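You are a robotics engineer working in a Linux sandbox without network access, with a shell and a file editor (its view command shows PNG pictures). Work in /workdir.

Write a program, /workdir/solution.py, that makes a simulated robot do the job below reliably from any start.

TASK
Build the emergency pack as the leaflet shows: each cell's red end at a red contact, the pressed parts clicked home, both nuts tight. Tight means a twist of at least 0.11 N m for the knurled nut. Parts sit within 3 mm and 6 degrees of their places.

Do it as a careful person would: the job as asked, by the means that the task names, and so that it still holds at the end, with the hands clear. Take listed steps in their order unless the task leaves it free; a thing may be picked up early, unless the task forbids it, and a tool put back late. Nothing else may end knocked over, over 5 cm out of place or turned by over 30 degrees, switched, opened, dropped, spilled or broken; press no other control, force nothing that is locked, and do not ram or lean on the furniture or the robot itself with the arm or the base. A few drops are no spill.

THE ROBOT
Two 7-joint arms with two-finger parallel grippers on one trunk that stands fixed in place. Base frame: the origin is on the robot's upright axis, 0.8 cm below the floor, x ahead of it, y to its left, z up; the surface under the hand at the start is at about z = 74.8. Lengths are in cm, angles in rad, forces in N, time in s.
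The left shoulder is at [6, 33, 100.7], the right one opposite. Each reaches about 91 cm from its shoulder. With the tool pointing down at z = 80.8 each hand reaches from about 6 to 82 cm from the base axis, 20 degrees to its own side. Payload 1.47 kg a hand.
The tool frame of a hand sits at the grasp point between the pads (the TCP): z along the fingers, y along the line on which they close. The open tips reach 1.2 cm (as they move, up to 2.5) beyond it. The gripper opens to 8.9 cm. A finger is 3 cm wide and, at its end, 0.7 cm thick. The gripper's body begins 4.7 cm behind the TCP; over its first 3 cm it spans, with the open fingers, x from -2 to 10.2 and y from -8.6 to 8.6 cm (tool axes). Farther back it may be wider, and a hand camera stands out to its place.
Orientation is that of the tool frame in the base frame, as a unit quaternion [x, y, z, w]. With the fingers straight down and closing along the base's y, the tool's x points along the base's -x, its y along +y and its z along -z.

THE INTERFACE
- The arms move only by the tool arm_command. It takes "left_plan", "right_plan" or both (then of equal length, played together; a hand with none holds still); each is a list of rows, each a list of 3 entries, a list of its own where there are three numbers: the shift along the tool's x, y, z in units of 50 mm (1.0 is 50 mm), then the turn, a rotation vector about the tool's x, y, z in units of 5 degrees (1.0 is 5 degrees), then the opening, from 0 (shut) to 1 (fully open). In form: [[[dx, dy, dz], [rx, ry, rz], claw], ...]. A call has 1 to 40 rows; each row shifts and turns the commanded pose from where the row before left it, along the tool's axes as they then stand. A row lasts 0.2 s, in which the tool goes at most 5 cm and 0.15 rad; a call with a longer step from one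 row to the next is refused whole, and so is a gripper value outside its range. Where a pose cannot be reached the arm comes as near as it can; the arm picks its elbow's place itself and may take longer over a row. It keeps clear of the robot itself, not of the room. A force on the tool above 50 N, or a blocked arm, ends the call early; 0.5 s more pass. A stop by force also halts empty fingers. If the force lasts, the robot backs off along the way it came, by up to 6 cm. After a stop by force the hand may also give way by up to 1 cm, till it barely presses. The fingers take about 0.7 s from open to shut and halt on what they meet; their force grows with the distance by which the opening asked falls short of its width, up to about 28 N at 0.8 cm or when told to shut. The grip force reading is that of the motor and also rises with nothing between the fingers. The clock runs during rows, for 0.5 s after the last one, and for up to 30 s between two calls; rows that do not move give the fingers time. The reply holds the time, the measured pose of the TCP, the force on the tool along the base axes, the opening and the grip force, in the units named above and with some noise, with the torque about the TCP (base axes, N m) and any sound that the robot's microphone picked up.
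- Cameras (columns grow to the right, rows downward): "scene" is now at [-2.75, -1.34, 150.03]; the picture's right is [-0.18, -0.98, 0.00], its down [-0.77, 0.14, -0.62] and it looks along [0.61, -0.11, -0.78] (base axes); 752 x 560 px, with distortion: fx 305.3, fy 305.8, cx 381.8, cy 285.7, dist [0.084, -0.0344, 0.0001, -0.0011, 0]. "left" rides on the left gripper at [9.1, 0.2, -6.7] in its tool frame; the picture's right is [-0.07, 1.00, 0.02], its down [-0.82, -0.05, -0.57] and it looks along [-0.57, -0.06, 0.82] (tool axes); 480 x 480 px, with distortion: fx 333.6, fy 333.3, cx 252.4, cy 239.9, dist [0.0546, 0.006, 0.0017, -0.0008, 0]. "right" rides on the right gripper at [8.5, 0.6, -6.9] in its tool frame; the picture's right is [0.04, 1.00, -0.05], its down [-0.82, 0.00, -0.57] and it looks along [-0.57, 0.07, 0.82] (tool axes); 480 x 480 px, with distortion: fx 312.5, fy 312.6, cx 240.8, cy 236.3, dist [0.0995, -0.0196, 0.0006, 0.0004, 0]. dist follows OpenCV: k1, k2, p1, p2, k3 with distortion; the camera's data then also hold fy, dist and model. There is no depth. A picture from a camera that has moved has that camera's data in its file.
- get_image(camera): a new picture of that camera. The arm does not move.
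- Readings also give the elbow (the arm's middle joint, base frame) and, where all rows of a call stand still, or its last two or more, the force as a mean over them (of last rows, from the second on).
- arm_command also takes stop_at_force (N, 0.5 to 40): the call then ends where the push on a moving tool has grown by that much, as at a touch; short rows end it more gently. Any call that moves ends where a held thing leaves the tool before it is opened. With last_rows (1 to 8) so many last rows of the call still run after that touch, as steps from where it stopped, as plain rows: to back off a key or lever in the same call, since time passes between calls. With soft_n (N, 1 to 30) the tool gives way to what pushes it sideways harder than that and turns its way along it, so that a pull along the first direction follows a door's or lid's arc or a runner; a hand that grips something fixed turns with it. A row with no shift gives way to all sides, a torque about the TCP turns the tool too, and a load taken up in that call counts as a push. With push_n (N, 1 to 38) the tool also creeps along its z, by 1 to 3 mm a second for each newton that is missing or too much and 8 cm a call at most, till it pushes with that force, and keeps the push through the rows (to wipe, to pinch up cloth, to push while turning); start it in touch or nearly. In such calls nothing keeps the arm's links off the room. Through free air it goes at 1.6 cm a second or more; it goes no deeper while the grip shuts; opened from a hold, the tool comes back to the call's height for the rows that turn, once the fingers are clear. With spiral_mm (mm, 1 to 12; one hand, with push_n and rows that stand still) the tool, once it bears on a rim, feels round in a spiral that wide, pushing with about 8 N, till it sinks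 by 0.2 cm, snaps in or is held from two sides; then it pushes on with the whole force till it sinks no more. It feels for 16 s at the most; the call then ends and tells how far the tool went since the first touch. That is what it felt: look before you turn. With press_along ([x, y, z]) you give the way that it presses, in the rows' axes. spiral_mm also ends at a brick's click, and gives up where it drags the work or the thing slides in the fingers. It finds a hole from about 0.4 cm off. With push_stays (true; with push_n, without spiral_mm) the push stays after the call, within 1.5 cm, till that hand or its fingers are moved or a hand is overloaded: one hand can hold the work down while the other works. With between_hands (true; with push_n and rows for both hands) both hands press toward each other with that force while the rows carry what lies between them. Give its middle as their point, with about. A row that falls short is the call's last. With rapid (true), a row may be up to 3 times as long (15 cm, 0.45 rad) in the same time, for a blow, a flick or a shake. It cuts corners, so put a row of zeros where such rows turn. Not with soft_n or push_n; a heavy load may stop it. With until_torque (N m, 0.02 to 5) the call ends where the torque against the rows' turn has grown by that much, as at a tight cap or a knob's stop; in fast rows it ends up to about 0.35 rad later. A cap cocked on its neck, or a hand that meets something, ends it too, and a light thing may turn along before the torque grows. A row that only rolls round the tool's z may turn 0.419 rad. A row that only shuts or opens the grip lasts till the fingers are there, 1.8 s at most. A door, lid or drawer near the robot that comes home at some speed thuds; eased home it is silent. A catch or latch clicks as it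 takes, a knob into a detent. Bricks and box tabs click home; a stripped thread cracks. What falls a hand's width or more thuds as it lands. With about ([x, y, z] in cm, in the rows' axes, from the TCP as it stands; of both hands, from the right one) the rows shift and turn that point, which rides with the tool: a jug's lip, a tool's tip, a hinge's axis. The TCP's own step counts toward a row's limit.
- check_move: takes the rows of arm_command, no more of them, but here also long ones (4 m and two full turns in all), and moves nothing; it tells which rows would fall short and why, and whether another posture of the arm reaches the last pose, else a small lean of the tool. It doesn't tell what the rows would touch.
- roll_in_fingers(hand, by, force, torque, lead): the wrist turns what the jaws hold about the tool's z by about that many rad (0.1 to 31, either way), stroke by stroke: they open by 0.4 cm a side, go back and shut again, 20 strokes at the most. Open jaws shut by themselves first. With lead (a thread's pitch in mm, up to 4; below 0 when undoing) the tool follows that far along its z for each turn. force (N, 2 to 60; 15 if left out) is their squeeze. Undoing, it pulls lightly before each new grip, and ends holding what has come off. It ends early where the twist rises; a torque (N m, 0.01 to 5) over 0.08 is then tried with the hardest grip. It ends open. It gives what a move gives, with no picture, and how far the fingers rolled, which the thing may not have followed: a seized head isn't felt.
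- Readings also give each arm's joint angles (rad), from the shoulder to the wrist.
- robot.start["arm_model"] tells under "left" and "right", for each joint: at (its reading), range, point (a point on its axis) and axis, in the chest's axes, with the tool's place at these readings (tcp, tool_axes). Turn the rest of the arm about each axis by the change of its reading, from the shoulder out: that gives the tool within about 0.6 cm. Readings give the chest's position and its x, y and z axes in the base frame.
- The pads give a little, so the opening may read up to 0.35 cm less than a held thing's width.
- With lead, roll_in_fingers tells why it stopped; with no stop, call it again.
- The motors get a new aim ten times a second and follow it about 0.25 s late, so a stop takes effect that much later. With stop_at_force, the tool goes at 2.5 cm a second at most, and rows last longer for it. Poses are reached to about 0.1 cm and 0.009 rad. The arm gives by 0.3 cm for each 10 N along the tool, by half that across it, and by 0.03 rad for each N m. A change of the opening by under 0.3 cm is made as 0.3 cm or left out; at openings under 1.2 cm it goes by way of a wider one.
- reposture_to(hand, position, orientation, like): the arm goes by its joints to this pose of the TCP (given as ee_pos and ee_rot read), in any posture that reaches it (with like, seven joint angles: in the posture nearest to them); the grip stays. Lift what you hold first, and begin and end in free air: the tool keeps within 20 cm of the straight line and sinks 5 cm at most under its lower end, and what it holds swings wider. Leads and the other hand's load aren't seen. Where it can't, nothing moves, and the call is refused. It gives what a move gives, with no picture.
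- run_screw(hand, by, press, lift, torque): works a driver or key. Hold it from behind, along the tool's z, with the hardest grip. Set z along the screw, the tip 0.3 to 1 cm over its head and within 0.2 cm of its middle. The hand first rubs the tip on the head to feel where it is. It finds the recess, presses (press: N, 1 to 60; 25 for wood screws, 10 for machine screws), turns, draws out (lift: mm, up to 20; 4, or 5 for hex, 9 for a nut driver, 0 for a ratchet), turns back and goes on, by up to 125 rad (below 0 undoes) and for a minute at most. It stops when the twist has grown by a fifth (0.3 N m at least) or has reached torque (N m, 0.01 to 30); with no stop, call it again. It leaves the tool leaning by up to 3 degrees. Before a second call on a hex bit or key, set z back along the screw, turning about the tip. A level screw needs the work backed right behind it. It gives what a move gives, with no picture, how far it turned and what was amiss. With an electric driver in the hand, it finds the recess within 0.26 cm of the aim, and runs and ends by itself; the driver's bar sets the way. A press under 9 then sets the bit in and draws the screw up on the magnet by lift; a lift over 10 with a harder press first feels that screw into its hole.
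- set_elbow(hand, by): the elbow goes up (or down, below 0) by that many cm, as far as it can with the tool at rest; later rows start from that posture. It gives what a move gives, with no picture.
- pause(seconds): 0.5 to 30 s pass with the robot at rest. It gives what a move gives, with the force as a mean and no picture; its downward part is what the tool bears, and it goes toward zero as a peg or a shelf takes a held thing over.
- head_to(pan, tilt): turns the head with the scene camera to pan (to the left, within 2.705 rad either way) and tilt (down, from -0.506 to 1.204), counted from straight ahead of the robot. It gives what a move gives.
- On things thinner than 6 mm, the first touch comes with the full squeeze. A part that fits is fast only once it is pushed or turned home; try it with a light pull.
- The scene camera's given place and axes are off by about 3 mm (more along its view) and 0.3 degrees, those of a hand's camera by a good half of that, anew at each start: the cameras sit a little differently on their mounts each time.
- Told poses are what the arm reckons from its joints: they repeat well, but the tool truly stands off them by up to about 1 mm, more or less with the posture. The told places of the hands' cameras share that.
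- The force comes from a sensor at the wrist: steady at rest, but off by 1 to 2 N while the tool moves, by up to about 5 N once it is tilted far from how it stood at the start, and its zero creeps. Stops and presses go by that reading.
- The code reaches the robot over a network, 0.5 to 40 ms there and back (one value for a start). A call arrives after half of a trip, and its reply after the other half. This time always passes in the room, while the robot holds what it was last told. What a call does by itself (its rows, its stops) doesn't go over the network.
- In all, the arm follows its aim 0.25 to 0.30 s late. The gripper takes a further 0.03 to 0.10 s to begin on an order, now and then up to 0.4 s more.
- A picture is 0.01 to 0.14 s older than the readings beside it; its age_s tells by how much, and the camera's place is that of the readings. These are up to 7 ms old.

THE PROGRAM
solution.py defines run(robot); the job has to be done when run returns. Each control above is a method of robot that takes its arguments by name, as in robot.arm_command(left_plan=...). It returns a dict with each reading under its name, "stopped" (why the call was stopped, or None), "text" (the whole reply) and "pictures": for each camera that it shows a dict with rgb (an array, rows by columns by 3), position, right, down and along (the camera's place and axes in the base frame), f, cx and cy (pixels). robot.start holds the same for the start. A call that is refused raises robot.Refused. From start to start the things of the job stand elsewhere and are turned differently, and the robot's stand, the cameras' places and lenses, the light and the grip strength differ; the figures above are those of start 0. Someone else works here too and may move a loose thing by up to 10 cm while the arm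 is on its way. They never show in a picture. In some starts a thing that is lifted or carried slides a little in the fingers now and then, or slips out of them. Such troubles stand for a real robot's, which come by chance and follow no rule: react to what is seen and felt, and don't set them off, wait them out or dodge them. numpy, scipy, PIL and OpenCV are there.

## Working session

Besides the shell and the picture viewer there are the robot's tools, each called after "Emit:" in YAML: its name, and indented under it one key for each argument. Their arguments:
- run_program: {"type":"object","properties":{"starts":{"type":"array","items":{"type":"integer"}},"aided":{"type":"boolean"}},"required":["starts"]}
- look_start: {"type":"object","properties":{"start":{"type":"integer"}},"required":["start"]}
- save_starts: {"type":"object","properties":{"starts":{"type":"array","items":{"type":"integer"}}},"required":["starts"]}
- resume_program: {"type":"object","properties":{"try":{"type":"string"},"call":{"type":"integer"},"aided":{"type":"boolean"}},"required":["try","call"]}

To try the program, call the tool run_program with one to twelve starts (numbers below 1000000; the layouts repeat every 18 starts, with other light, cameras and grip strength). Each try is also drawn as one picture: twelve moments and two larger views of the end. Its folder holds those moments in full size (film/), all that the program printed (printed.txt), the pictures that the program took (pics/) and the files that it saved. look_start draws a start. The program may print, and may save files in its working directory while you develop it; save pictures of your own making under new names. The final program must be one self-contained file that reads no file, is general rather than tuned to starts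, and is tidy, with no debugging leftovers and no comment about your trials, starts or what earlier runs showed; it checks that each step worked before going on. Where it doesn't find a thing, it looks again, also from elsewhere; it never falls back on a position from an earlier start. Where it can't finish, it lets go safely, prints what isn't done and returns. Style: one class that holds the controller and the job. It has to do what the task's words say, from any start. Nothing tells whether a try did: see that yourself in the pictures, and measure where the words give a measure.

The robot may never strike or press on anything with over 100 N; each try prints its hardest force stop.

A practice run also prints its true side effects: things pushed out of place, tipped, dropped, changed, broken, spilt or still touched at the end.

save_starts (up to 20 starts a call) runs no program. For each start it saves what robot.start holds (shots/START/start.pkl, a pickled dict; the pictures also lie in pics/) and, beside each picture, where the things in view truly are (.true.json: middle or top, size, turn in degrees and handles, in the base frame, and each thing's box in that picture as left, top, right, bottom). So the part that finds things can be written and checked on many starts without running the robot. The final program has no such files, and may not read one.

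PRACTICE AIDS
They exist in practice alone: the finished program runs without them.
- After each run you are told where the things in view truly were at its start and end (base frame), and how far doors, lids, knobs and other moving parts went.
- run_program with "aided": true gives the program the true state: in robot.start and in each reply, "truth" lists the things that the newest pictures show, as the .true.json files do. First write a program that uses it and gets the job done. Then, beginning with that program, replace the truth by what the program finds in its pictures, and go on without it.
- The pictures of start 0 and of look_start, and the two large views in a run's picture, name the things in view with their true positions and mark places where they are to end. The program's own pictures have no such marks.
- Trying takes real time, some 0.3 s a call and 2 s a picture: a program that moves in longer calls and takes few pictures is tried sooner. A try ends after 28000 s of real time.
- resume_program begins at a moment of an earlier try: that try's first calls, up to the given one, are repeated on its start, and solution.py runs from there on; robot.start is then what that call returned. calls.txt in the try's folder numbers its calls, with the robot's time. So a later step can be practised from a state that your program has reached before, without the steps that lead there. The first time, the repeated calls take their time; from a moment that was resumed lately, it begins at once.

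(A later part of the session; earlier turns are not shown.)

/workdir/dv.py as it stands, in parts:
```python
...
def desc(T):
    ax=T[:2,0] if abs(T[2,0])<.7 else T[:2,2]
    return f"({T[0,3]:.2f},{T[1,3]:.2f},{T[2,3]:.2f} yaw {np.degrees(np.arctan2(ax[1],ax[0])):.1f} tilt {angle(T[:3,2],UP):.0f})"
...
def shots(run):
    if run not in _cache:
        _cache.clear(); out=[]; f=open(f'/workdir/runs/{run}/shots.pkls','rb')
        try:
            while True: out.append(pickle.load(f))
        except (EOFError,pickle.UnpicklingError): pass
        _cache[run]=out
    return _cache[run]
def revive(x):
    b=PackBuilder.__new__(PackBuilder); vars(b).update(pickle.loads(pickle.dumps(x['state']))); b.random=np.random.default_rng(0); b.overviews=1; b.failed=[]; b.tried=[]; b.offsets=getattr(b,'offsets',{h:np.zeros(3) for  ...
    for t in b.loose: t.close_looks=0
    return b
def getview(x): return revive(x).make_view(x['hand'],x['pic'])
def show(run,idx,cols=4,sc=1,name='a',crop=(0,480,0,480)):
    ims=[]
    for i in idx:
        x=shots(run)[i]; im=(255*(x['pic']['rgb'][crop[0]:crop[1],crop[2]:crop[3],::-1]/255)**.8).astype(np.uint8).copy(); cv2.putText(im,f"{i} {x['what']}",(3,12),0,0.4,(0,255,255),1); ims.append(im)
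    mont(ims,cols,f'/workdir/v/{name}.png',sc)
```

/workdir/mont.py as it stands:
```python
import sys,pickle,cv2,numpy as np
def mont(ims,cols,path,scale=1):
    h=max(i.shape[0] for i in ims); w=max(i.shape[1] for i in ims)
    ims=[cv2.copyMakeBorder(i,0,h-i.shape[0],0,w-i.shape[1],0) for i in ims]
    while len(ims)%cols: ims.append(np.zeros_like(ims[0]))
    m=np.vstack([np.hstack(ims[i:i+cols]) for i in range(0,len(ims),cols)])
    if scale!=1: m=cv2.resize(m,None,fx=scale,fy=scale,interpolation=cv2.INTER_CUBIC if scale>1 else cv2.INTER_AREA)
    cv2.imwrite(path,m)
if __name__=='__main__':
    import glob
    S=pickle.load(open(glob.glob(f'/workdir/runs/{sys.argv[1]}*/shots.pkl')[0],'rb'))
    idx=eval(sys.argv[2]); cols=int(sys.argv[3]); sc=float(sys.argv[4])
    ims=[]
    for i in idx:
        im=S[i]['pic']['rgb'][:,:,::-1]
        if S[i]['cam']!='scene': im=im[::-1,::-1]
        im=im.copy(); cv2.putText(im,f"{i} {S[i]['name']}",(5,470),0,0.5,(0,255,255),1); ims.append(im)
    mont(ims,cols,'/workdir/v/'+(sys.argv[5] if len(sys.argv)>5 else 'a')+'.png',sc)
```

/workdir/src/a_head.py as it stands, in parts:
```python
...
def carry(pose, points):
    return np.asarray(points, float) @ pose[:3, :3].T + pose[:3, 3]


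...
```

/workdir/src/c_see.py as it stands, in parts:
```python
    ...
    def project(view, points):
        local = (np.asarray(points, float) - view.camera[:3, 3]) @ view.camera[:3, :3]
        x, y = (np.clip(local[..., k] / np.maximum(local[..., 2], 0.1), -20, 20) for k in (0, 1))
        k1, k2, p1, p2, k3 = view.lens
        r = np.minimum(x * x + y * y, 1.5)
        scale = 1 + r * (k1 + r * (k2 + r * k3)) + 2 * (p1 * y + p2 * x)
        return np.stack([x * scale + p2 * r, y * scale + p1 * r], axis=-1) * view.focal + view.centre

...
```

```bash
cd /workdir && cat t30.py dv.py ed.py; sed -n 392,400p runs/028_start5/calls.txt | cut -c1-200
```

```text
from t27 import *
K=KINDS['hood']; seat=STEPS[6][1]; b=load(); base=list(b.loose)
def rest(x,y,yaw,roll): return b.resting(K,shift(x,y)@turn('z',yaw)@turn('x',roll)@frame(-K.hold))
P=[shift(55.78,-1.08,77.35)@turn('z',90.4)@turn('x',145),b.chassis@shift(.6,0,2.8)@turn('x',3),rest(53,0,90,90),rest(53,0,80,-162),rest(69,0,90,162),rest(69,0,90,-162),rest(70,0,90,90),rest(74,3,95,-90),rest(74,3,95,162),rest(42,-8,10,162),rest(42,-8,10,90),b.chassis@turn('z',180)@inv(b.chassis)@shift(55.78,-1.08,77.35)@turn('z',90.4)@turn('x',145)]
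for T in P:
    for h in HANDS: b.arms[h].aim=PARKED[h]; b.readings[h+'_joint angles']=b.posture(h,PARKED[h]); b.arms[h].load=None
    th=Record(name='hood',pose=T,score=1,merit=1,close_looks=0); b.loose=base+[th]; b.misleading=[]; t0=time.time()
    try:
        p=b.plan(th,seat); print(desc(T),p.thing.name,p.hand,np.array(p.way),p.gape,'%.0fs'%(time.time()-t0),end=' ')
        if p.thing is th and b.needs_relay(th):
            a=b.arms[p.hand]; a.aim=above(p.source@p.grip,5); b.readings[p.hand+'_joint angles']=b.posture(p.hand,a.aim); a.load=p
            r=b.plan_relay(p,seat); print('| x',r.meeting[:3,0],b.posture(p.hand,r.meeting@p.grip)[3:],r.start[3:],len(b.route(p.hand,r.meeting@p.grip,(11,15,21,29))),end=' ')
            a=b.arms[r.hand]; a.aim=r.meeting@r.grip; a.load=r; b.readings[r.hand+'_joint angles']=r.start; print(len(b.route(r.hand,above(r.goal@r.grip,5),(11,15,21,29))),end='')
        print()
    except RuntimeError as e: print(desc(T),'FAIL',e)
import pickle,sys,time,glob,json,numpy as np
exec(''.join(open(f).read() for f in sorted(glob.glob('/workdir/src/[a-z]_*.py'))))
from mont import mont
np.set_printoptions(suppress=True,precision=2,linewidth=170)
TN={'chassis':'pack chassis','board':'charger board','fuse':'plug-in fuse','cell':'battery cell','hood':'long hood','button':'test button','cover':'end cover','nut':'knurled nut'}
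NT={v:k for k,v in TN.items()}
def builder(s): return PackBuilder(Record(start=pickle.load(open(f'/workdir/shots/{s}/start.pkl','rb'))))
def desc(T):
    ax=T[:2,0] if abs(T[2,0])<.7 else T[:2,2]
    return f"({T[0,3]:.2f},{T[1,3]:.2f},{T[2,3]:.2f} yaw {np.degrees(np.arctan2(ax[1],ax[0])):.1f} tilt {angle(T[:3,2],UP):.0f})"
def overlay(b,V,items,sc=2,crop=None):
    im=cv2.resize((255*(V.image[:,:,::-1]/255)**0.75).astype(np.uint8),None,fx=sc,fy=sc,interpolation=cv2.INTER_CUBIC)
    for shape,pose in items:
        eye=carry(inv(pose),V.camera[:3,3]); a,c=(((eye-shape.points)*n).sum(1)>0 for n in shape.normals)
        i=np.flatnonzero(((a!=c)|(a&shape.sharp))&V.free[b.pixels(V,carry(pose,shape.points))]); i=i[~hidden(shape.body,shape.points[i],eye)]
        for u in b.project(V,carry(pose,shape.points[i])): cv2.circle(im,tuple(np.round(((u+.5)*sc-.5)*16).astype(int)),12,(0,255,255),-1,cv2.LINE_AA,4)
    if crop:
        u=b.project(V,carry(items[0][1],items[0][0].points.mean(0)))*sc; im=cv2.getRectSubPix(im,(crop,crop),(float(int(u[0])),float(int(u[1]))))
    return im
_cache={}
def shots(run):
    if run not in _cache:
        _cache.clear(); out=[]; f=open(f'/workdir/runs/{run}/shots.pkls','rb')
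        try:
            while True: out.append(pickle.load(f))
        except (EOFError,pickle.UnpicklingError): pass
        _cache[run]=out
    return _cache[run]
def revive(x):
    b=PackBuilder.__new__(PackBuilder); vars(b).update(pickle.loads(pickle.dumps(x['state']))); b.random=np.random.default_rng(0); b.overviews=1; b.failed=[]; b.tried=[]; b.offsets=getattr(b,'offsets',{h:np.zeros(3) for h in HANDS})
    for t in b.loose: t.close_looks=0
    return b
def getview(x): return revive(x).make_view(x['hand'],x['pic'])
def show(run,idx,cols=4,sc=1,name='a',crop=(0,480,0,480)):
    ims=[]
    for i in idx:
        x=shots(run)[i]; im=(255*(x['pic']['rgb'][crop[0]:crop[1],crop[2]:crop[3],::-1]/255)**.8).astype(np.uint8).copy(); cv2.putText(im,f"{i} {x['what']}",(3,12),0,0.4,(0,255,255),1); ims.append(im)
    mont(ims,cols,f'/workdir/v/{name}.png',sc)
def sub(path,old,new,count=1):
    p='/workdir/src/'+path if '/' not in path else path
    s=open(p).read(); assert s.count(old)>=1,('missing',old[:60]); assert count==0 or s.count(old)==count,('many',old[:60]); open(p,'w').write(s.replace(old,new))
def between(path,a,b,new):
    p='/workdir/src/'+path if '/' not in path else path
    s=open(p).read(); i=s.index(a); j=s.index(b,i+1) if b else len(s); open(p,'w').write(s[:i]+new+s[j:])
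392 591.5 s arm_command
393 595.4 s arm_command
394 596.8 s arm_command
395 598.5 s arm_command
396 600.0 s arm_command
397 601.0 s arm_command
398 602.8 s arm_command
399 604.6 s arm_command
400 605.7 s arm_command
```

```bash
cd /workdir && cat runs/028_start0/printed.txt | head -8; grep -n -i "mains" -A3 runs/028_start0/log.txt | cut -c1-330 | head -70
```

```text
mains terminal: it does not find its way into its seat
mains terminal: it does not find its way into its seat
mains terminal: it does not find its way into its seat
hood: dropped on purpose
Traceback (most recent call last):
5:41/10 t66 parts hood0.73[71.  3.] cover0.84[50. 28.] cover0.72[ 37. -40.] board0.86[ 49. -27.] cell0.75[76. 28.] cell0.73[64. 28.] mains0.92[52. 18.] fuse0.94[ 63. -25.] butto0.95[ 58. -45.] lamp 0.82[50. -6.] nut0.81[ 49. -14.] nut0.80[ 75. -37.]
6-48/12 t91  inspect board right (48.95,-27.14,74.73 yaw -104.5 tilt 0.0) d 0.1 sc [0.87] err [ 0.05  0.06 -0.07] tyaw -105.0 ttilt 0
7-51/12 t98  take right mount gape 1.8 w 2.21/2.20 g 27.7 off [-0.    0.    0.05] [2.37 0.02 0.53 1.94]
8-52/13 t98   held board first [-0.07  0.   -0.07] [-0.  -2.2 -0. ] sup 0.66 err [ 0.04  0.04 -0.12] tyaw -104.0 ttilt 0
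--
62:238/40 t358  inspect mains terminal left (51.61,17.59,74.73 yaw 104.6 tilt 0.0) d 0.3 sc [0.95] err [ 0.01 -0.01 -0.07] tyaw -76.0 ttilt 0
63-241/40 t365  take left mount gape 1.8 w 2.69/2.70 g 28.4 off [-0.01  0.    0.08] [ 2.2  -0.03  0.59 -0.96]
64:242/41 t365   held mains terminal first [-0.06 -0.   -0.07] [-0.   0.8  0. ] sup 0.61 err [ 0.01 -0.05 -0.12] tyaw -75.0 ttilt 0
65-249/43 t373   pack left moved (-0.01,0.00,0.00 yaw 0.2 tilt 0.0) sup 0.41
66:249/43 t373   held mains terminal second [-0. -0. -0.] [-0.  -0.2  0. ] sup 0.85 err [-0.02 -0.01 -0.13] tyaw -91.0 ttilt 0
67:342/43 t479   insert mains terminal [0.57 0.59 1.07 1.05 0.58 1.05 0.58 1.05 1.06 1.07 1.06 1.05 1.06 1.07 1.05 1.05 0.57 1.05 1.06 1.06 1.04 1.06 1.08 1.05 1.07 1.07 1.04 1.05 1.05 1.06 1.04]
68-342/43 t479   spot [0.06 0.29] [0.06 0.31] [ 0.5  -0.01 -0.1 ] left 1
69:342/43 t479 TROUBLE mains terminal it does not find its way into its seat
70-348/43 t490    touch 0.77 above aim [ 0.3 -0.5  0.5]
71:355/45 t498  inspect mains terminal left (51.60,17.57,74.73 yaw 104.4 tilt 0.0) d 0.0 sc [0.95] err [-0.    0.07 -0.07] tyaw -76.0 ttilt 0
72-358/45 t504  take left mount gape 1.8 w 2.69/2.70 g 28.4 off [0.03 0.   0.06] [ 2.2  -0.07  0.59 -0.94]
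73:359/46 t504   held mains terminal first [-0.06 -0.   -0.06] [-0.   0.7  0. ] sup 0.60 err [-0.01  0.07 -0.13] tyaw -76.0 ttilt 0
74-366/48 t512   pack left moved (-0.17,-0.04,-0.00 yaw -0.1 tilt 0.0) sup 0.41
75:366/48 t512   held mains terminal second [-0. -0. -0.] [-0.   0.1  0. ] sup 0.84 err [ 0.04  0.03 -0.13] tyaw -91.0 ttilt 0
76:459/48 t621   insert mains terminal [0.52 0.99 0.51 0.99 1.   0.55 0.51 1.01 0.99 1.01 0.98 0.99 1.01 1.   0.95 0.99 1.   1.   0.99 0.98 0.99 0.99 1.   1.   1.   0.99 0.98 1.   0.98 0.96 0.97]
77-459/48 t621   spot [0.06 0.29] [0.06 0.3 ] [ 0.3  0.1 -0.1] left 1
78:459/48 t621 TROUBLE mains terminal it does not find its way into its seat
79-465/48 t633    touch 0.79 above aim [ 0.1 -0.5  0.3]
80:475/50 t646  inspect mains terminal left (51.62,17.60,74.98 yaw 104.7 tilt 0.0) d 0.2 sc [0.96] err [0.02 0.1  0.18] tyaw -76.0 ttilt 0
81-478/50 t653  take left mount gape 1.8 w 2.69/2.70 g 28.0 off [0.03 0.   0.02] [2.2  0.03 0.6  2.13]
82:479/51 t653   held mains terminal first [0.04 0.   0.04] [ 0.   0.6 -0. ] sup 0.63 err [0.02 0.09 0.13] tyaw -75.0 ttilt 0
83-486/53 t660   pack left moved (0.26,0.06,-0.00 yaw 0.1 tilt 0.0) sup 0.47
84:486/53 t660   held mains terminal second [-0. -0. -0.] [-0.1  0.5  0.1] sup 0.66 err [0.02 0.09 0.19] tyaw -91.0 ttilt 0
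85:579/53 t766   insert mains terminal [1.22 0.78 0.77 0.74 0.77 0.76 0.77 0.75 0.75 0.74 0.75 0.78 1.19 1.22 1.11 1.22 1.24 1.22 0.77 0.75 1.07 1.22 0.73 1.22 1.22 1.2  1.2  1.21 1.2  1.03 0.74]
86-579/53 t766   spot [-0.28 -0.07] [-0.27 -0.09] [-0.3 -0.3  0.3] left -1
87:579/53 t766 TROUBLE mains terminal it does not find its way into its seat
88-585/53 t778    touch 0.75 above aim [-0.2 -0.5  0.3]
89:592/55 t786  inspect mains terminal left (51.64,17.51,74.73 yaw -75.3 tilt 0.0) d 0.3 sc [0.9] err [ 0.04  0.01 -0.07] tyaw -75.0 ttilt 0
90-595/55 t792  take left mount gape 1.8 w 2.69/2.70 g 27.8 off [-0.03  0.    0.06] [2.2  0.06 0.59 2.11]
91:596/56 t792   held mains terminal first [-0.04 -0.   -0.04] [-0.   0.8  0. ] sup 0.63 err [ 0.02  0.08 -0.07] tyaw -75.0 ttilt 0
92-603/58 t800   pack left moved (0.26,-0.03,0.00 yaw -0.2 tilt 0.0) sup 0.51
93:603/58 t800   held mains terminal second [0. 0. 0.] [ 0. -0. -0.] sup 0.76 err [ 0.    0.02 -0.06] tyaw -90.0 ttilt 0
94:635/58 t842   insert mains terminal [0.55 0.55 1.02 0.82 1.01 1.01 0.53 0.99 0.98 0.98 0.13]
95-635/58 t842   spot [-0.16 -0.1 ] [-0.16 -0.09] [-0.2 -0.3 -0.2] left -1
96-646/58 t854    | heard: snap [ 0.3 -0.1 24.7] w 2.73 z 79.13
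97-647/58 t856   press click peak [ 0.3 -0.1 24.7] z [ 0.09  0.08 -0.03 -0.  ] end [-0.8  0.3  1.6] n 13
98:650/59 t859  seat mains terminal (0.18,-0.04,0.03 yaw -0.3 tilt 0.0) sup 0.76 err [ 0.13  0.22 -0.07] tyaw -91.0 ttilt 0
99-661/61 t874  inspect lamp terminal right (49.60,-5.94,74.73 yaw -167.3 tilt 0.0) d 0.2 sc [0.95] err [-0.    0.06 -0.07] tyaw -167.0 ttilt 0
100-664/61 t880  take right mount gape 1.8 w 1.91/1.90 g 28.0 off [ 0.03 -0.    0.08] [ 2.07 -0.01  0.65  0.34]
101-665/62 t880   held lamp terminal first [-0.04  0.   -0.04] [ 0.   0.5 -0. ] sup 0.77 err [ 0.    0.07 -0.1 ] tyaw -167.0 ttilt 0
```

```bash
cd /workdir && grep -E "pack |seat |table|spot|insert|press" runs/028_start0/log.txt | cut -c1-170 | head -60; cat t25.py; python3 - <<'E'
from dv import *
for x in shots('028_start0'):
    for t in x['truth']:
        if t['name']=='pack chassis' and x['state']['chassis'] is not None and x['what'].startswith(('seat','table','check')): print(x['n'],x['what'],t['centre'],t['yaw'],desc(x['state']['chassis']),x['state']['offsets']['left'])
E
```

```text
32/8 t52   pack left moved (-0.08,-0.14,-0.01 yaw 0.3 tilt 0.0) sup 0.74
41/10 t66   pack right moved (0.03,0.00,0.10 yaw 0.1 tilt 0.0) sup 0.83
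41/10 t66 table 74.73 [74.8] [ 0.   -0.02  0.05]
60/15 t108   pack right moved (0.01,-0.03,0.01 yaw -0.2 tilt 0.0) sup 0.70
62/15 t113   insert board [0.14]
62/15 t113   spot [0.   0.01] [-0.07  0.  ] [ 0.1 -0.  -0.6] right 1
70/15 t122   press click peak [ 0.8  0.7 15.5] z [0.12 0.1  0.01 0.03] end [-0.8 -0.4  1.3] n 9
73/16 t125  seat board (0.01,0.01,0.01 yaw -0.2 tilt 0.0) sup 0.88 err [ 0.07  0.01 -0.06] tyaw -91.0 ttilt 0
114/23 t186   pack right moved (0.03,0.01,0.00 yaw 0.1 tilt 0.0) sup 0.69
116/23 t193   insert fuse [0.12]
116/23 t193   spot [-0.  0.] [0.03 0.05] [-0.2 -0.2 -0.2] right -1
125/23 t204   press click peak [-0.6  0.1 19.2] z [0.09 0.08 0.02 0.02] end [0.4 0.2 0.3] n 10
128/24 t206  seat fuse (-0.07,-0.04,0.01 yaw 1.3 tilt 0.0) sup 0.82 err [ 0.04 -0.22 -0.4 ] tyaw -91.0 ttilt 2
156/29 t242   pack left moved (-0.27,-0.00,-0.00 yaw 0.0 tilt 0.0) sup 0.45
158/29 t247   insert cell [0.96]
158/29 t247   spot [-0.01  0.  ] [-0.01 -0.02] [ 0.29 -0.4  -0.4 ] left 1
167/29 t257   press click peak [ 0.8 -1.1 10.5] z [0.29 0.28 0.28 0.29] end [ 0.2 -0.7  0.5] n 10
170/30 t260  seat cell (-0.27,-0.07,0.02 yaw -0.0 tilt 0.0) sup 0.63 err [ 0.06  0.05 -0.14] tyaw -91.0 ttilt 160
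213/37 t326   pack right moved (-0.20,-0.01,-0.00 yaw 0.0 tilt 0.0) sup 0.49
215/37 t331   insert cell [0.87]
215/37 t331   spot [-0.01 -0.01] [-0.03 -0.02] [-0.  -0.2  0.3] right 1
224/37 t341   press click peak [-1.2 -0.2 12.2] z [0.17 0.16 0.16 0.17] end [0.5 0.2 0.4] n 10
227/38 t344  seat cell (-0.15,-0.02,0.01 yaw -0.0 tilt 0.0) sup 0.77 err [ 0.05  0.15 -0.25] tyaw -91.0 ttilt 1
249/43 t373   pack left moved (-0.01,0.00,0.00 yaw 0.2 tilt 0.0) sup 0.41
342/43 t479   insert mains terminal [0.57 0.59 1.07 1.05 0.58 1.05 0.58 1.05 1.06 1.07 1.06 1.05 1.06 1.07 1.05 1.05 0.57 1.05 1.06 1.06 1.04 1.06 1.08 1.05 1.07 1.07 1.0
342/43 t479   spot [0.06 0.29] [0.06 0.31] [ 0.5  -0.01 -0.1 ] left 1
366/48 t512   pack left moved (-0.17,-0.04,-0.00 yaw -0.1 tilt 0.0) sup 0.41
459/48 t621   insert mains terminal [0.52 0.99 0.51 0.99 1.   0.55 0.51 1.01 0.99 1.01 0.98 0.99 1.01 1.   0.95 0.99 1.   1.   0.99 0.98 0.99 0.99 1.   1.   1.   0.99 0.9
459/48 t621   spot [0.06 0.29] [0.06 0.3 ] [ 0.3  0.1 -0.1] left 1
486/53 t660   pack left moved (0.26,0.06,-0.00 yaw 0.1 tilt 0.0) sup 0.47
579/53 t766   insert mains terminal [1.22 0.78 0.77 0.74 0.77 0.76 0.77 0.75 0.75 0.74 0.75 0.78 1.19 1.22 1.11 1.22 1.24 1.22 0.77 0.75 1.07 1.22 0.73 1.22 1.22 1.2  1.2
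579/53 t766   spot [-0.28 -0.07] [-0.27 -0.09] [-0.3 -0.3  0.3] left -1
603/58 t800   pack left moved (0.26,-0.03,0.00 yaw -0.2 tilt 0.0) sup 0.51
635/58 t842   insert mains terminal [0.55 0.55 1.02 0.82 1.01 1.01 0.53 0.99 0.98 0.98 0.13]
635/58 t842   spot [-0.16 -0.1 ] [-0.16 -0.09] [-0.2 -0.3 -0.2] left -1
647/58 t856   press click peak [ 0.3 -0.1 24.7] z [ 0.09  0.08 -0.03 -0.  ] end [-0.8  0.3  1.6] n 13
650/59 t859  seat mains terminal (0.18,-0.04,0.03 yaw -0.3 tilt 0.0) sup 0.76 err [ 0.13  0.22 -0.07] tyaw -91.0 ttilt 0
672/64 t889   pack right moved (0.09,0.02,-0.01 yaw 0.2 tilt 0.0) sup 0.75
674/64 t895   insert lamp terminal [0.13]
674/64 t895   spot [-0.01 -0.  ] [-0.03  0.01] [-0.  -0.3 -0.1] right 1
682/64 t904   press click peak [-0.7  0.6 18.1] z [0.1  0.08 0.01 0.02] end [ 0.7  0.2 -0.1] n 9
685/65 t907  seat lamp terminal (0.00,0.00,-0.00 yaw 1.5 tilt 0.0) sup 0.86 err [-0.02  0.13 -0.07] tyaw 90.0 ttilt 0
# overlay of replayed inspections: RUN:i ...
from t4 import *
ims=[]
for a in sys.argv[1:]:
    run,i=a.split(':'); b,Vs,th,m,lead=replay(run,int(i)); M=KINDS[th.name].model; Vb=b.blank(Vs,[t for t in b.loose if t is not th])
    print(a,desc(th.pose),m and round(m.score,2),[(round(b.outline_scores(M,th.pose[None],[V],.22)[0],2),round(b.refine(M,th.pose,[V],(.001,)*6)[1],2)) for V in Vb])
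    sc=min(3,9/M.length) if M.length<20 else .625
    for V in Vb:
        ims.append(overlay(b,V,[(M,th.pose)],sc,300 if M.length<20 else None)); c=COLOURS.index(M.pieces[0][0]); W=Record(**{**vars(V),'image':np.dstack([V.colours[...,c]*1.5+40*V.free]*3).astype(np.float32)}); ims.append(overlay(b,W,[(M,th.pose)],sc,300 if M.length<20 else None))
mont(ims,4,'/workdir/v/a.png',1)
6 table [58.8, -6.9, 77.4] -91.0 (59.01,-6.85,75.29 yaw -91.2 tilt 0) [0. 0. 0.]
7 table [58.8, -6.9, 77.4] -91.0 (59.01,-6.85,75.29 yaw -91.2 tilt 0) [0. 0. 0.]
8 table [58.8, -6.9, 77.4] -91.0 (58.87,-6.76,75.28 yaw -90.8 tilt 0) [0. 0. 0.]
9 table [58.8, -6.9, 77.4] -91.0 (58.87,-6.76,75.28 yaw -90.8 tilt 0) [0. 0. 0.]
13 seat board [58.8, -6.9, 77.4] -91.0 (58.87,-6.78,75.33 yaw -90.8 tilt 0) [ 0.   -0.02  0.05]
14 seat board [58.8, -6.9, 77.4] -91.0 (58.87,-6.78,75.33 yaw -90.8 tilt 0) [ 0.   -0.02  0.05]
15 check board [58.8, -6.8, 77.4] -91.0 (58.85,-6.79,75.34 yaw -90.9 tilt 0) [ 0.   -0.02  0.05]
21 seat fuse [58.8, -6.8, 77.4] -91.0 (58.85,-6.79,75.34 yaw -90.9 tilt 0) [ 0.   -0.02  0.05]
22 seat fuse [58.8, -6.8, 77.4] -91.0 (58.85,-6.79,75.34 yaw -90.9 tilt 0) [ 0.   -0.02  0.05]
23 check fuse [58.9, -6.6, 77.7] -90.0 (58.86,-6.82,75.34 yaw -90.9 tilt 0) [ 0.   -0.02  0.05]
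27 seat cell [58.9, -6.6, 77.7] -90.0 (58.86,-6.82,75.34 yaw -90.9 tilt 0) [ 0.   -0.02  0.05]
28 seat cell [58.9, -6.6, 77.7] -90.0 (58.86,-6.82,75.34 yaw -90.9 tilt 0) [ 0.   -0.02  0.05]
29 check cell [58.8, -6.5, 77.7] -90.0 (58.85,-6.55,75.34 yaw -90.9 tilt 0) [ 0.   -0.02  0.05]
35 seat cell [58.8, -6.5, 77.7] -90.0 (58.85,-6.55,75.34 yaw -90.9 tilt 0) [ 0.   -0.02  0.05]
36 seat cell [58.8, -6.5, 77.7] -90.0 (58.85,-6.55,75.34 yaw -90.9 tilt 0) [ 0.   -0.02  0.05]
37 check cell [58.8, -6.4, 77.7] -90.0 (58.85,-6.34,75.33 yaw -90.8 tilt 0) [ 0.   -0.02  0.05]
41 seat mains terminal [58.8, -6.4, 77.7] -90.0 (58.85,-6.34,75.33 yaw -90.8 tilt 0) [ 0.   -0.02  0.05]
42 seat mains terminal [58.8, -6.4, 77.7] -90.0 (58.85,-6.34,75.33 yaw -90.8 tilt 0) [ 0.   -0.02  0.05]
46 seat mains terminal [58.9, -6.3, 77.7] -90.0 (58.85,-6.33,75.34 yaw -90.7 tilt 0) [ 0.   -0.02  0.05]
47 seat mains terminal [58.9, -6.3, 77.7] -90.0 (58.85,-6.33,75.34 yaw -90.7 tilt 0) [ 0.   -0.02  0.05]
51 seat mains terminal [58.8, -6.3, 77.6] -91.0 (58.81,-6.16,75.33 yaw -90.8 tilt 0) [ 0.   -0.02  0.05]
52 seat mains terminal [58.8, -6.3, 77.6] -91.0 (58.81,-6.16,75.33 yaw -90.8 tilt 0) [ 0.   -0.02  0.05]
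56 seat mains terminal [58.8, -6.8, 77.6] -91.0 (58.87,-6.42,75.33 yaw -90.7 tilt 0) [ 0.   -0.02  0.05]
57 seat mains terminal [58.8, -6.8, 77.6] -91.0 (58.87,-6.42,75.33 yaw -90.7 tilt 0) [ 0.   -0.02  0.05]
58 check mains terminal [58.8, -6.9, 77.4] -91.0 (58.83,-6.68,75.33 yaw -90.9 tilt 0) [ 0.   -0.02  0.05]
62 seat lamp terminal [58.8, -6.9, 77.4] -91.0 (58.83,-6.68,75.33 yaw -90.9 tilt 0) [ 0.   -0.02  0.05]
63 seat lamp terminal [58.8, -6.9, 77.4] -91.0 (58.83,-6.68,75.33 yaw -90.9 tilt 0) [ 0.   -0.02  0.05]
64 check lamp terminal [58.8, -6.9, 77.4] -91.0 (58.85,-6.77,75.33 yaw -90.7 tilt 0) [ 0.   -0.02  0.05]
```

```bash
cd /workdir && sed -n 14,42p runs/028_start0/log.txt | cut -c1-200; sed -n 113,130p runs/028_start0/calls.txt; python3 - <<'E'
from dv import *
show('028_start0',[21,22,23,28,29,42],cols=3)
for i in (22,23,28,29):
  print(i,[(t['name'],t['centre'],t['tilt'],t['foot_top_z']) for t in shots('028_start0')[i]['truth'] if t['name'] in('pack chassis','plug-in fuse','charger board')])
E
```

```text
70/15 t122   press click peak [ 0.8  0.7 15.5] z [0.12 0.1  0.01 0.03] end [-0.8 -0.4  1.3] n 9
73/16 t125  seat board (0.01,0.01,0.01 yaw -0.2 tilt 0.0) sup 0.88 err [ 0.07  0.01 -0.06] tyaw -91.0 ttilt 0
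80/18 t134  inspect fuse right (63.50,-25.05,75.46 yaw 13.6 tilt 90.0) d 0.3 sc [0.92] err [0.12 0.02 0.18] tyaw 14.0 ttilt 90
83/18 t141  take right move [ 90. -10.   0.   0.] roll 90 to (46.11,2.22,74.88 yaw 120.0 tilt 18.0) gape 1.8 w 1.99/1.98 g 28.3 off [-0.01  0.   -0.08] [ 1.41 -0.03  1.12 -0.07]
88/18 t149    elbow right [-0.25  0.66  0.62  1.79  0.48  1.15 -1.64] [ 29.01 -30.88  45.85]
89/18 t150    elbow right [-0.4   0.72  0.83  1.93  0.66  1.02 -2.19] [ 31.61 -30.52  45.07]
90/18 t152    elbow right [-0.34  0.79  0.78  1.9   0.65  0.99 -2.23] [ 31.1  -28.94  43.16]
91/18 t155    elbow right [-0.31  0.89  0.74  1.87  0.63  0.94 -2.27] [ 30.97 -27.25  40.75]
92/18 t158    elbow right [-0.3   0.91  0.73  1.87  0.62  0.93 -2.28] [ 30.96 -26.95  40.35]
92/18 t158    touch 0.94 above aim [-0.3 -0.2  0.2]
93/18 t159    elbow right [-0.3   0.91  0.73  1.87  0.62  0.93 -2.28] [ 30.96 -26.95  40.35]
94/18 t160    elbow right [-0.35  0.79  0.78  1.9   0.65  0.99 -2.22] [ 31.19 -28.93  43.26]
95/18 t161    elbow right [-0.35  0.8   0.78  1.9   0.65  0.99 -2.22] [ 31.19 -28.95  43.17]
96/18 t162    elbow right [-0.39  0.72  0.82  1.93  0.67  1.03 -2.2 ] [ 31.51 -30.52  45.06]
103/20 t172  inspect fuse right (46.19,2.11,74.73 yaw 119.9 tilt 0.0) d 0.4 sc [0.95] err [ 0.09  0.01 -0.07] tyaw -60.0 ttilt 0
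106/20 t179  take right mount gape 1.8 w 1.99/2.00 g 28.0 off [0.05 0.   0.1 ] [ 1.98 -0.02  0.68 -1.36]
107/21 t179   held fuse first [-0.03  0.   -0.03] [ 0.   0.7 -0. ] sup 0.70 err [ 0.03  0.02 -0.06] tyaw -60.0 ttilt 0
114/23 t186   pack right moved (0.03,0.01,0.00 yaw 0.1 tilt 0.0) sup 0.69
114/23 t186   held fuse second [0.   0.   0.01] [ 0.   0.5 -0. ] sup 0.89 err [-0.03  0.01 -0.02] tyaw -91.0 ttilt 0
116/23 t193   insert fuse [0.12]
116/23 t193   spot [-0.  0.] [0.03 0.05] [-0.2 -0.2 -0.2] right -1
124/23 t202    | heard: snap [-0.6  0.1 19.2] w 1.99 z 79.42
125/23 t204   press click peak [-0.6  0.1 19.2] z [0.09 0.08 0.02 0.02] end [0.4 0.2 0.3] n 10
128/24 t206  seat fuse (-0.07,-0.04,0.01 yaw 1.3 tilt 0.0) sup 0.82 err [ 0.04 -0.22 -0.4 ] tyaw -91.0 ttilt 2
139/26 t222  inspect cell left (64.06,28.44,75.23 yaw 6.2 tilt 0.0) d 0.2 sc [0.79] err [-0.02  0.04  0.33] tyaw 6.0 ttilt 144
142/26 t228  take left mount gape 1.8 w 1.76/1.80 g 27.9 off [ 0.07  0.   -0.14] [1.75 0.01 0.78 0.18]
143/27 t228   held cell first [-0.04  0.   -0.05] [-0.   0.9  0. ] sup 0.69 err [-0.02  0.05  0.21] tyaw 6.0 ttilt 160
156/29 t242   pack left moved (-0.27,-0.00,-0.00 yaw 0.0 tilt 0.0) sup 0.45
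156/29 t242   held cell second [-0.01  0.   -0.01] [0.  0.2 0. ] sup 0.72 err [0.07 0.07 0.1 ] tyaw -91.0 ttilt 160
113 186.4 s arm_command
114 186.4 s get_image
115 188.4 s arm_command
116 192.7 s arm_command
117 193.9 s arm_command
118 195.0 s arm_command
119 196.2 s arm_command
120 197.3 s arm_command
121 198.5 s arm_command
122 199.6 s arm_command
123 200.8 s arm_command
124 201.9 s arm_command
125 203.5 s arm_command
126 204.6 s arm_command
127 206.4 s arm_command
128 206.4 s get_image
129 207.4 s arm_command
130 208.8 s arm_command
22 [('charger board', [58.9, 0.6, 77.0], 0, [76.2, 77.9]), ('plug-in fuse', [59.4, -1.2, 80.8], 0, [80.0, 81.5]), ('pack chassis', [58.8, -6.8, 77.4], 0, [75.4, 79.4])]
23 [('charger board', [58.9, 0.8, 77.4], 2, [76.5, 78.3]), ('plug-in fuse', [59.3, -1.0, 77.5], 2, [76.7, 78.2]), ('pack chassis', [58.9, -6.6, 77.7], 2, [75.4, 79.9])]
28 [('charger board', [58.9, 0.8, 77.4], 2, [76.5, 78.3]), ('plug-in fuse', [59.3, -1.0, 77.5], 2, [76.7, 78.2]), ('pack chassis', [58.9, -6.6, 77.7], 2, [75.4, 79.9])]
29 [('charger board', [58.8, 0.9, 77.4], 2, [76.5, 78.3]), ('plug-in fuse', [59.2, -0.9, 77.5], 2, [76.7, 78.2]), ('pack chassis', [58.8, -6.5, 77.7], 2, [75.4, 79.9])]
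```

View /workdir/v/a.png

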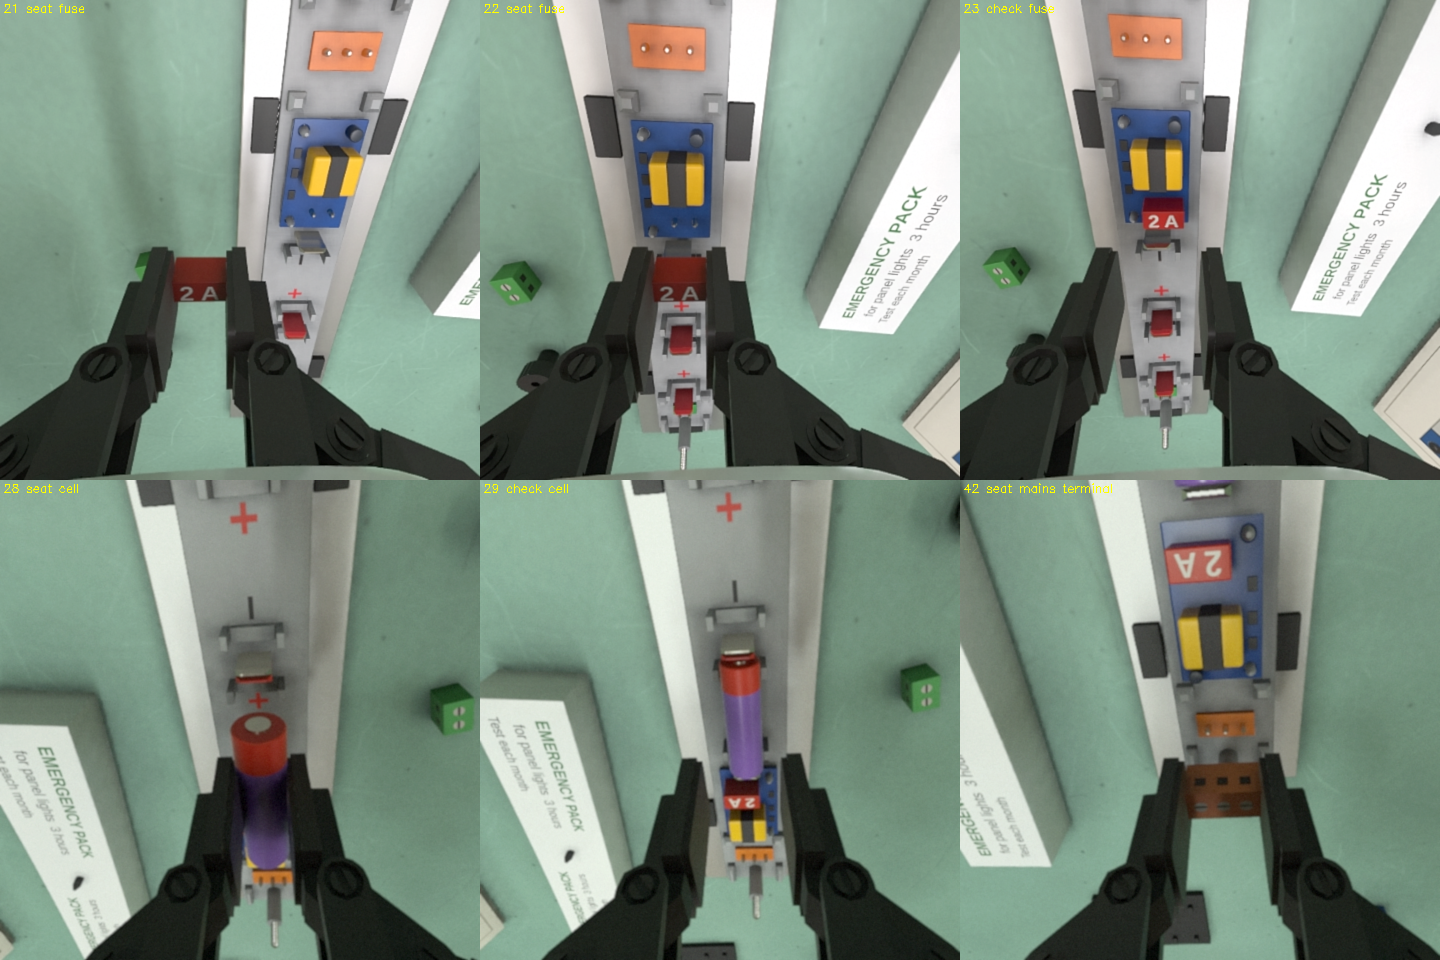

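```bash
cd /workdir && export OMP_NUM_THREADS=1; python3 - <<'E'
from dv import *
import os
for r in sorted(os.listdir('runs')):
    if not os.path.exists(f'runs/{r}/shots.pkls'): continue
    S=shots(r); out=[]; n=0; prev=False
    for x in S:
        for t in x['truth']:
            if t['name']=='pack chassis':
                n+=1; up=t['tilt']>0 or t['foot_top_z'][1]-t['foot_top_z'][0]>4.15
                if up!=prev: out.append((x['n'],x['what'],up,t['tilt']))
                prev=up
    if n: print(r,n,out)
E
cat > solution.py <<'E'
def run(robot):
    r=robot.get_image(camera='right')
    print([(t['name'],t['centre'],t['tilt'],t['foot_top_z']) for t in r['truth'] if t['name'] in('pack chassis','plug-in fuse')])
    r=robot.pause(seconds=0.5); print(r['right_ee_pos'],r['right_gripper_width'],r['right_wrist_force'])
    for k in range(6):
        r=robot.arm_command(right_plan=[[[0,0,-0.04],[0,0,0],3/8.9]]); print(r['right_ee_pos'],r['right_gripper_width'],r['right_wrist_force'])
        r=robot.get_image(camera='right')
        print([(t['name'],t['centre'],t['tilt'],t['foot_top_z']) for t in r['truth'] if t['name'] in('pack chassis',)])
E
```

```text
015_start7 192 []
016_start1 92 []
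016_start11 34 []
016_start12 93 []
016_start2 93 []
017_start36 117 []
017_start39 7 []
017_start40 32 []
017_start41 110 []
017_start42 129 []
017_start44 109 [(30, 'check fuse', True, 1), (52, 'check cell', False, 0)]
017_start45 92 []
017_start46 93 []
017_start47 94 []
017_start49 92 []
017_start50 92 []
017_start51 16 []
020_start19 96 []
020_start20 88 []
020_start21 117 []
020_start23 100 []
020_start25 86 []
020_start30 94 []
020_start34 95 []
020_start35 96 []
020_start39 128 []
020_start40 103 []
020_start41 133 []
020_start51 83 []
021_start0 130 []
021_start10 89 []
021_start11 161 []
021_start13 169 []
021_start14 84 []
021_start15 182 []
021_start16 189 []
021_start2 89 []
021_start4 159 []
021_start6 191 []
021_start8 159 []
021_start9 162 []
027_start15 24 []
027_start9 30 []
028_start0 73 [(23, 'check fuse', True, 2), (58, 'check mains terminal', False, 0)]
028_start1 66 []
028_start10 92 []
028_start12 76 []
028_start13 67 []
028_start3 63 []
028_start4 89 []
028_start5 78 []
028_start6 72 []
028_start8 122 []
```

Emit:
resume_program:
  try: "028_start0"
  call: 126
  aided: true

```text
start 0: the program ran to its end; ended at 210 s after 14 calls; force stops 0; side effects: none; picture: runs/029_start0/film.png
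truly, at the start (base frame, cm): end cover middle [36.6, -40.0, 76.0], turned 171.0 degrees; end cover middle [49.8, 28.3, 76.0], turned -6.0 degrees; charger board middle [48.9, -27.2, 75.6], turned -105.0 degrees; plug-in fuse middle [64.1, -24.9, 75.3], turned 14.0 degrees; battery cell middle [64.0, 28.4, 76.2], turned 6.0 degrees; battery cell middle [75.6, 28.3, 75.7], turned 1.0 degrees; mains terminal middle [51.6, 17.6, 75.5], turned -76.0 degrees; lamp terminal middle [49.6, -6.0, 75.5], turned -167.0 degrees; long hood middle [70.7, 3.3, 76.6], turned 83.0 degrees; test button middle [57.7, -44.7, 75.4], turned -125.0 degrees; knurled nut middle [75.0, -37.0, 75.9], turned -26.0 degrees; knurled nut middle [49.1, -13.7, 75.9], turned 131.0 degrees; pack chassis middle [58.8, -6.9, 77.4], turned -91.0 degrees
truly, at the end (base frame, cm): end cover middle [36.6, -40.0, 76.0], turned 171.0 degrees; end cover middle [49.8, 28.3, 76.0], turned -6.0 degrees; charger board middle [58.9, 0.7, 77.4], turned -91.0 degrees; plug-in fuse middle [59.3, -1.1, 77.4], turned -91.0 degrees; battery cell middle [64.0, 28.4, 76.2], turned 6.0 degrees; battery cell middle [75.6, 28.3, 75.7], turned 1.0 degrees; mains terminal middle [51.6, 17.6, 75.5], turned -76.0 degrees; lamp terminal middle [49.6, -6.0, 75.5], turned -167.0 degrees; long hood middle [70.7, 3.3, 76.6], turned 83.0 degrees; knurled nut middle [75.0, -37.0, 75.9], turned -26.0 degrees; knurled nut middle [49.1, -13.7, 75.9], turned 131.0 degrees; pack chassis middle [58.8, -6.7, 77.7], turned -91.0 degrees; leaflet middle [90.4, -4.7, 88.0], turned -96.0 degrees
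[('plug-in fuse', [59.2, -1.3, 77.3], 4, [76.5, 78.1]), ('pack chassis', [58.7, -6.9, 77.5], 4, [75.4, 79.7])]
[59.37, -1.22, 79.48] 3.0 [2.0, -0.9, -0.7]
[59.41, -1.22, 79.64] 2.96 [1.9, -0.2, -1.5]
[('pack chassis', [58.6, -6.8, 77.6], 4, [75.4, 79.9])]
[59.41, -1.24, 79.88] 2.96 [1.5, -0.5, -0.9]
[('pack chassis', [58.6, -6.8, 77.8], 5, [75.4, 80.3])]
[59.34, -1.18, 80.04] 3.0 [0.1, 0.1, -1.2]
[('pack chassis', [58.5, -6.8, 77.8], 1, [75.4, 80.2])]
[59.37, -1.2, 80.22] 3.0 [0.1, -0.2, -1.2]
[('pack chassis', [58.5, -6.8, 77.9], 2, [75.4, 80.5])]
[59.38, -1.2, 80.48] 3.0 [0.0, -0.1, -1.2]
[('pack chassis', [58.6, -6.8, 78.1], 3, [75.4, 80.8])]
[59.36, -1.21, 80.69] 3.0 [0.0, -0.2, -0.1]
[('pack chassis', [58.8, -6.7, 77.7], 1, [75.4, 79.9])]
```

```bash
cd /workdir && ls runs/029_start0/pics runs/029_start0/film; python3 - <<'E'
import cv2,glob,numpy as np
from mont import mont
fs=sorted(glob.glob('runs/029_start0/pics/*right.png')); print(fs)
ims=[(255*(cv2.imread(f)[150:400,110:370]/255)**.6).astype(np.uint8) for f in fs[-7:-1]]
mont(ims,3,'v/a.png',2)
E
```

```text
runs/029_start0/film:
00_0s.png
01_12s.png
02_29s.png
03_49s.png
04_66s.png
05_91s.png
06_109s.png
07_123s.png
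08_149s.png
09_167s.png
10_198s.png
11_210s.png

runs/029_start0/pics:
153_right.json
153_right.png
156_right.json
156_right.png
158_right.json
158_right.png
160_right.json
160_right.png
162_right.json
162_right.png
165_right.json
165_right.png
167_right.json
167_right.png
['runs/029_start0/pics/153_right.png', 'runs/029_start0/pics/156_right.png', 'runs/029_start0/pics/158_right.png', 'runs/029_start0/pics/160_right.png', 'runs/029_start0/pics/162_right.png', 'runs/029_start0/pics/165_right.png', 'runs/029_start0/pics/167_right.png']
```

View /workdir/v/a.png

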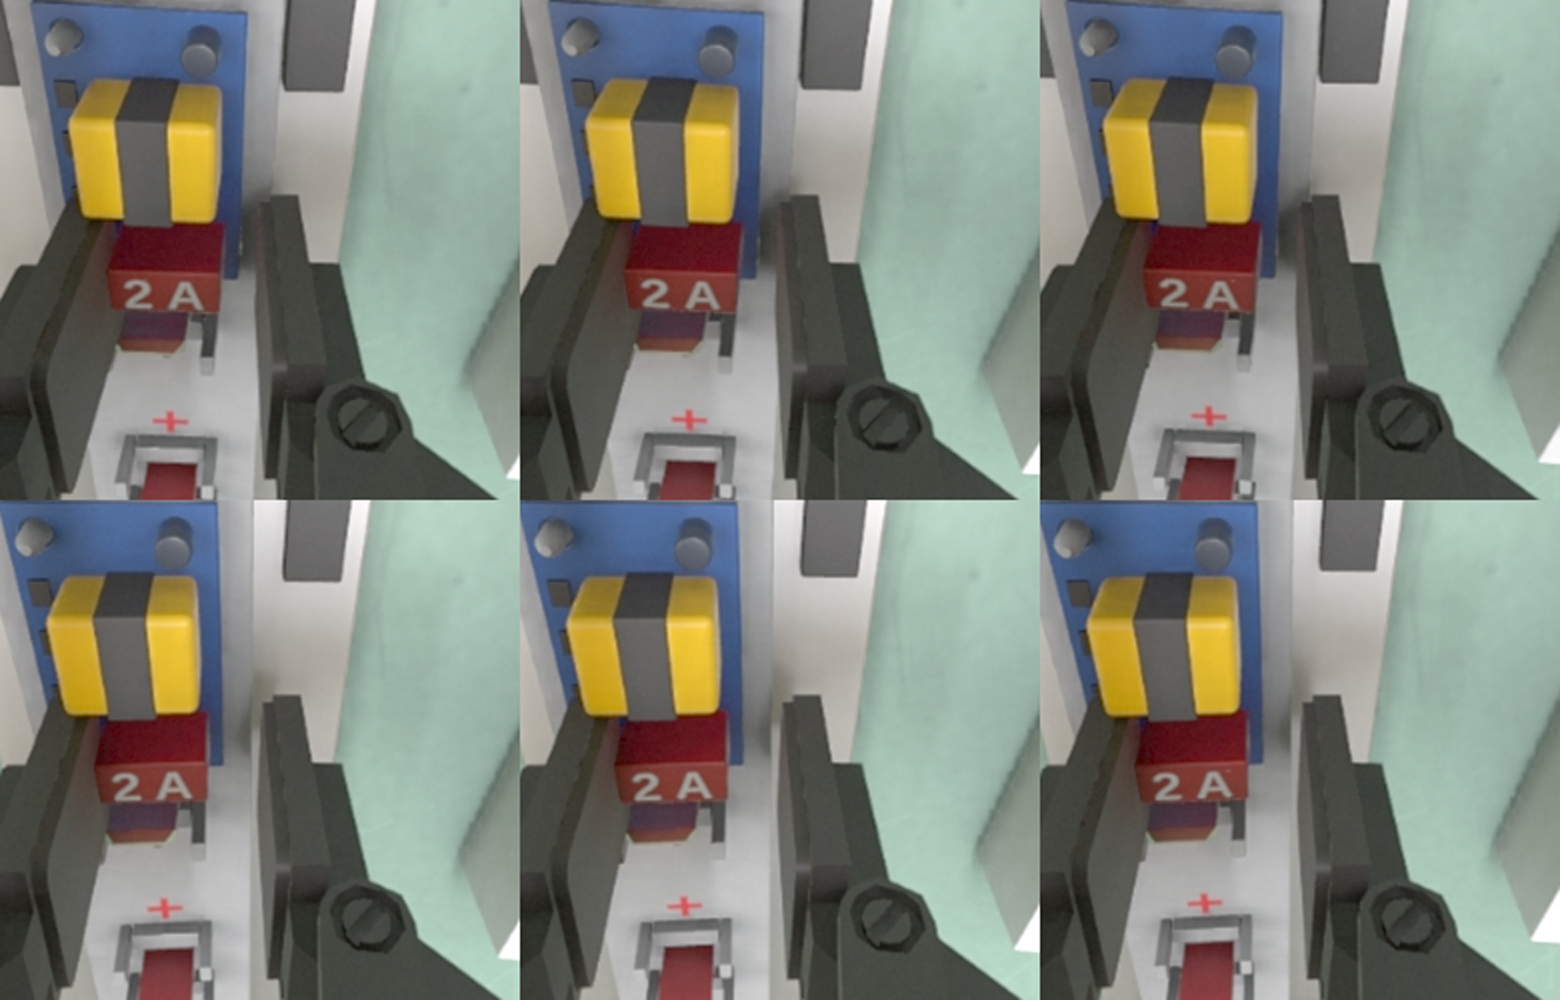

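```bash
cd /workdir && export OMP_NUM_THREADS=1; python3 - <<'E'
from dv import *
S=shots('028_start0'); ims=[]
C=S[15]['state']['chassis']
for i in (6,7,8,9,13,14,21,22):
    x=S[i]; b=revive(x); V=getview(x)
    c=b.project(V,carry(C,(-4.8,-.8,1.5))); sc=6
    im=cv2.getRectSubPix((255*(x['pic']['rgb'][...,::-1]/255)**.8).astype(np.uint8),(70,70),(float(c[0]),float(c[1])))
    im=cv2.resize(im,None,fx=sc,fy=sc,interpolation=cv2.INTER_CUBIC)
    P=[((-5,-1.2,z),col) for z,col in ((.8,(0,0,255)),(1.3,(0,255,255)),(1.6,(0,255,0)),(1.9,(255,0,255)))]+[((-3.9,y,2.4),(255,255,0)) for y in(-.7,.7)]
    for p,col in P:
        u=(b.project(V,carry(C,p))-c+34.5+.5)*sc-.5; cv2.circle(im,(int(u[0]),int(u[1])),2,col,-1)
    cv2.putText(im,str(i),(3,14),0,.5,(0,255,255)); ims.append(im)
mont(ims,4,'v/a.png',1)
E
```

```text
(no output)
```

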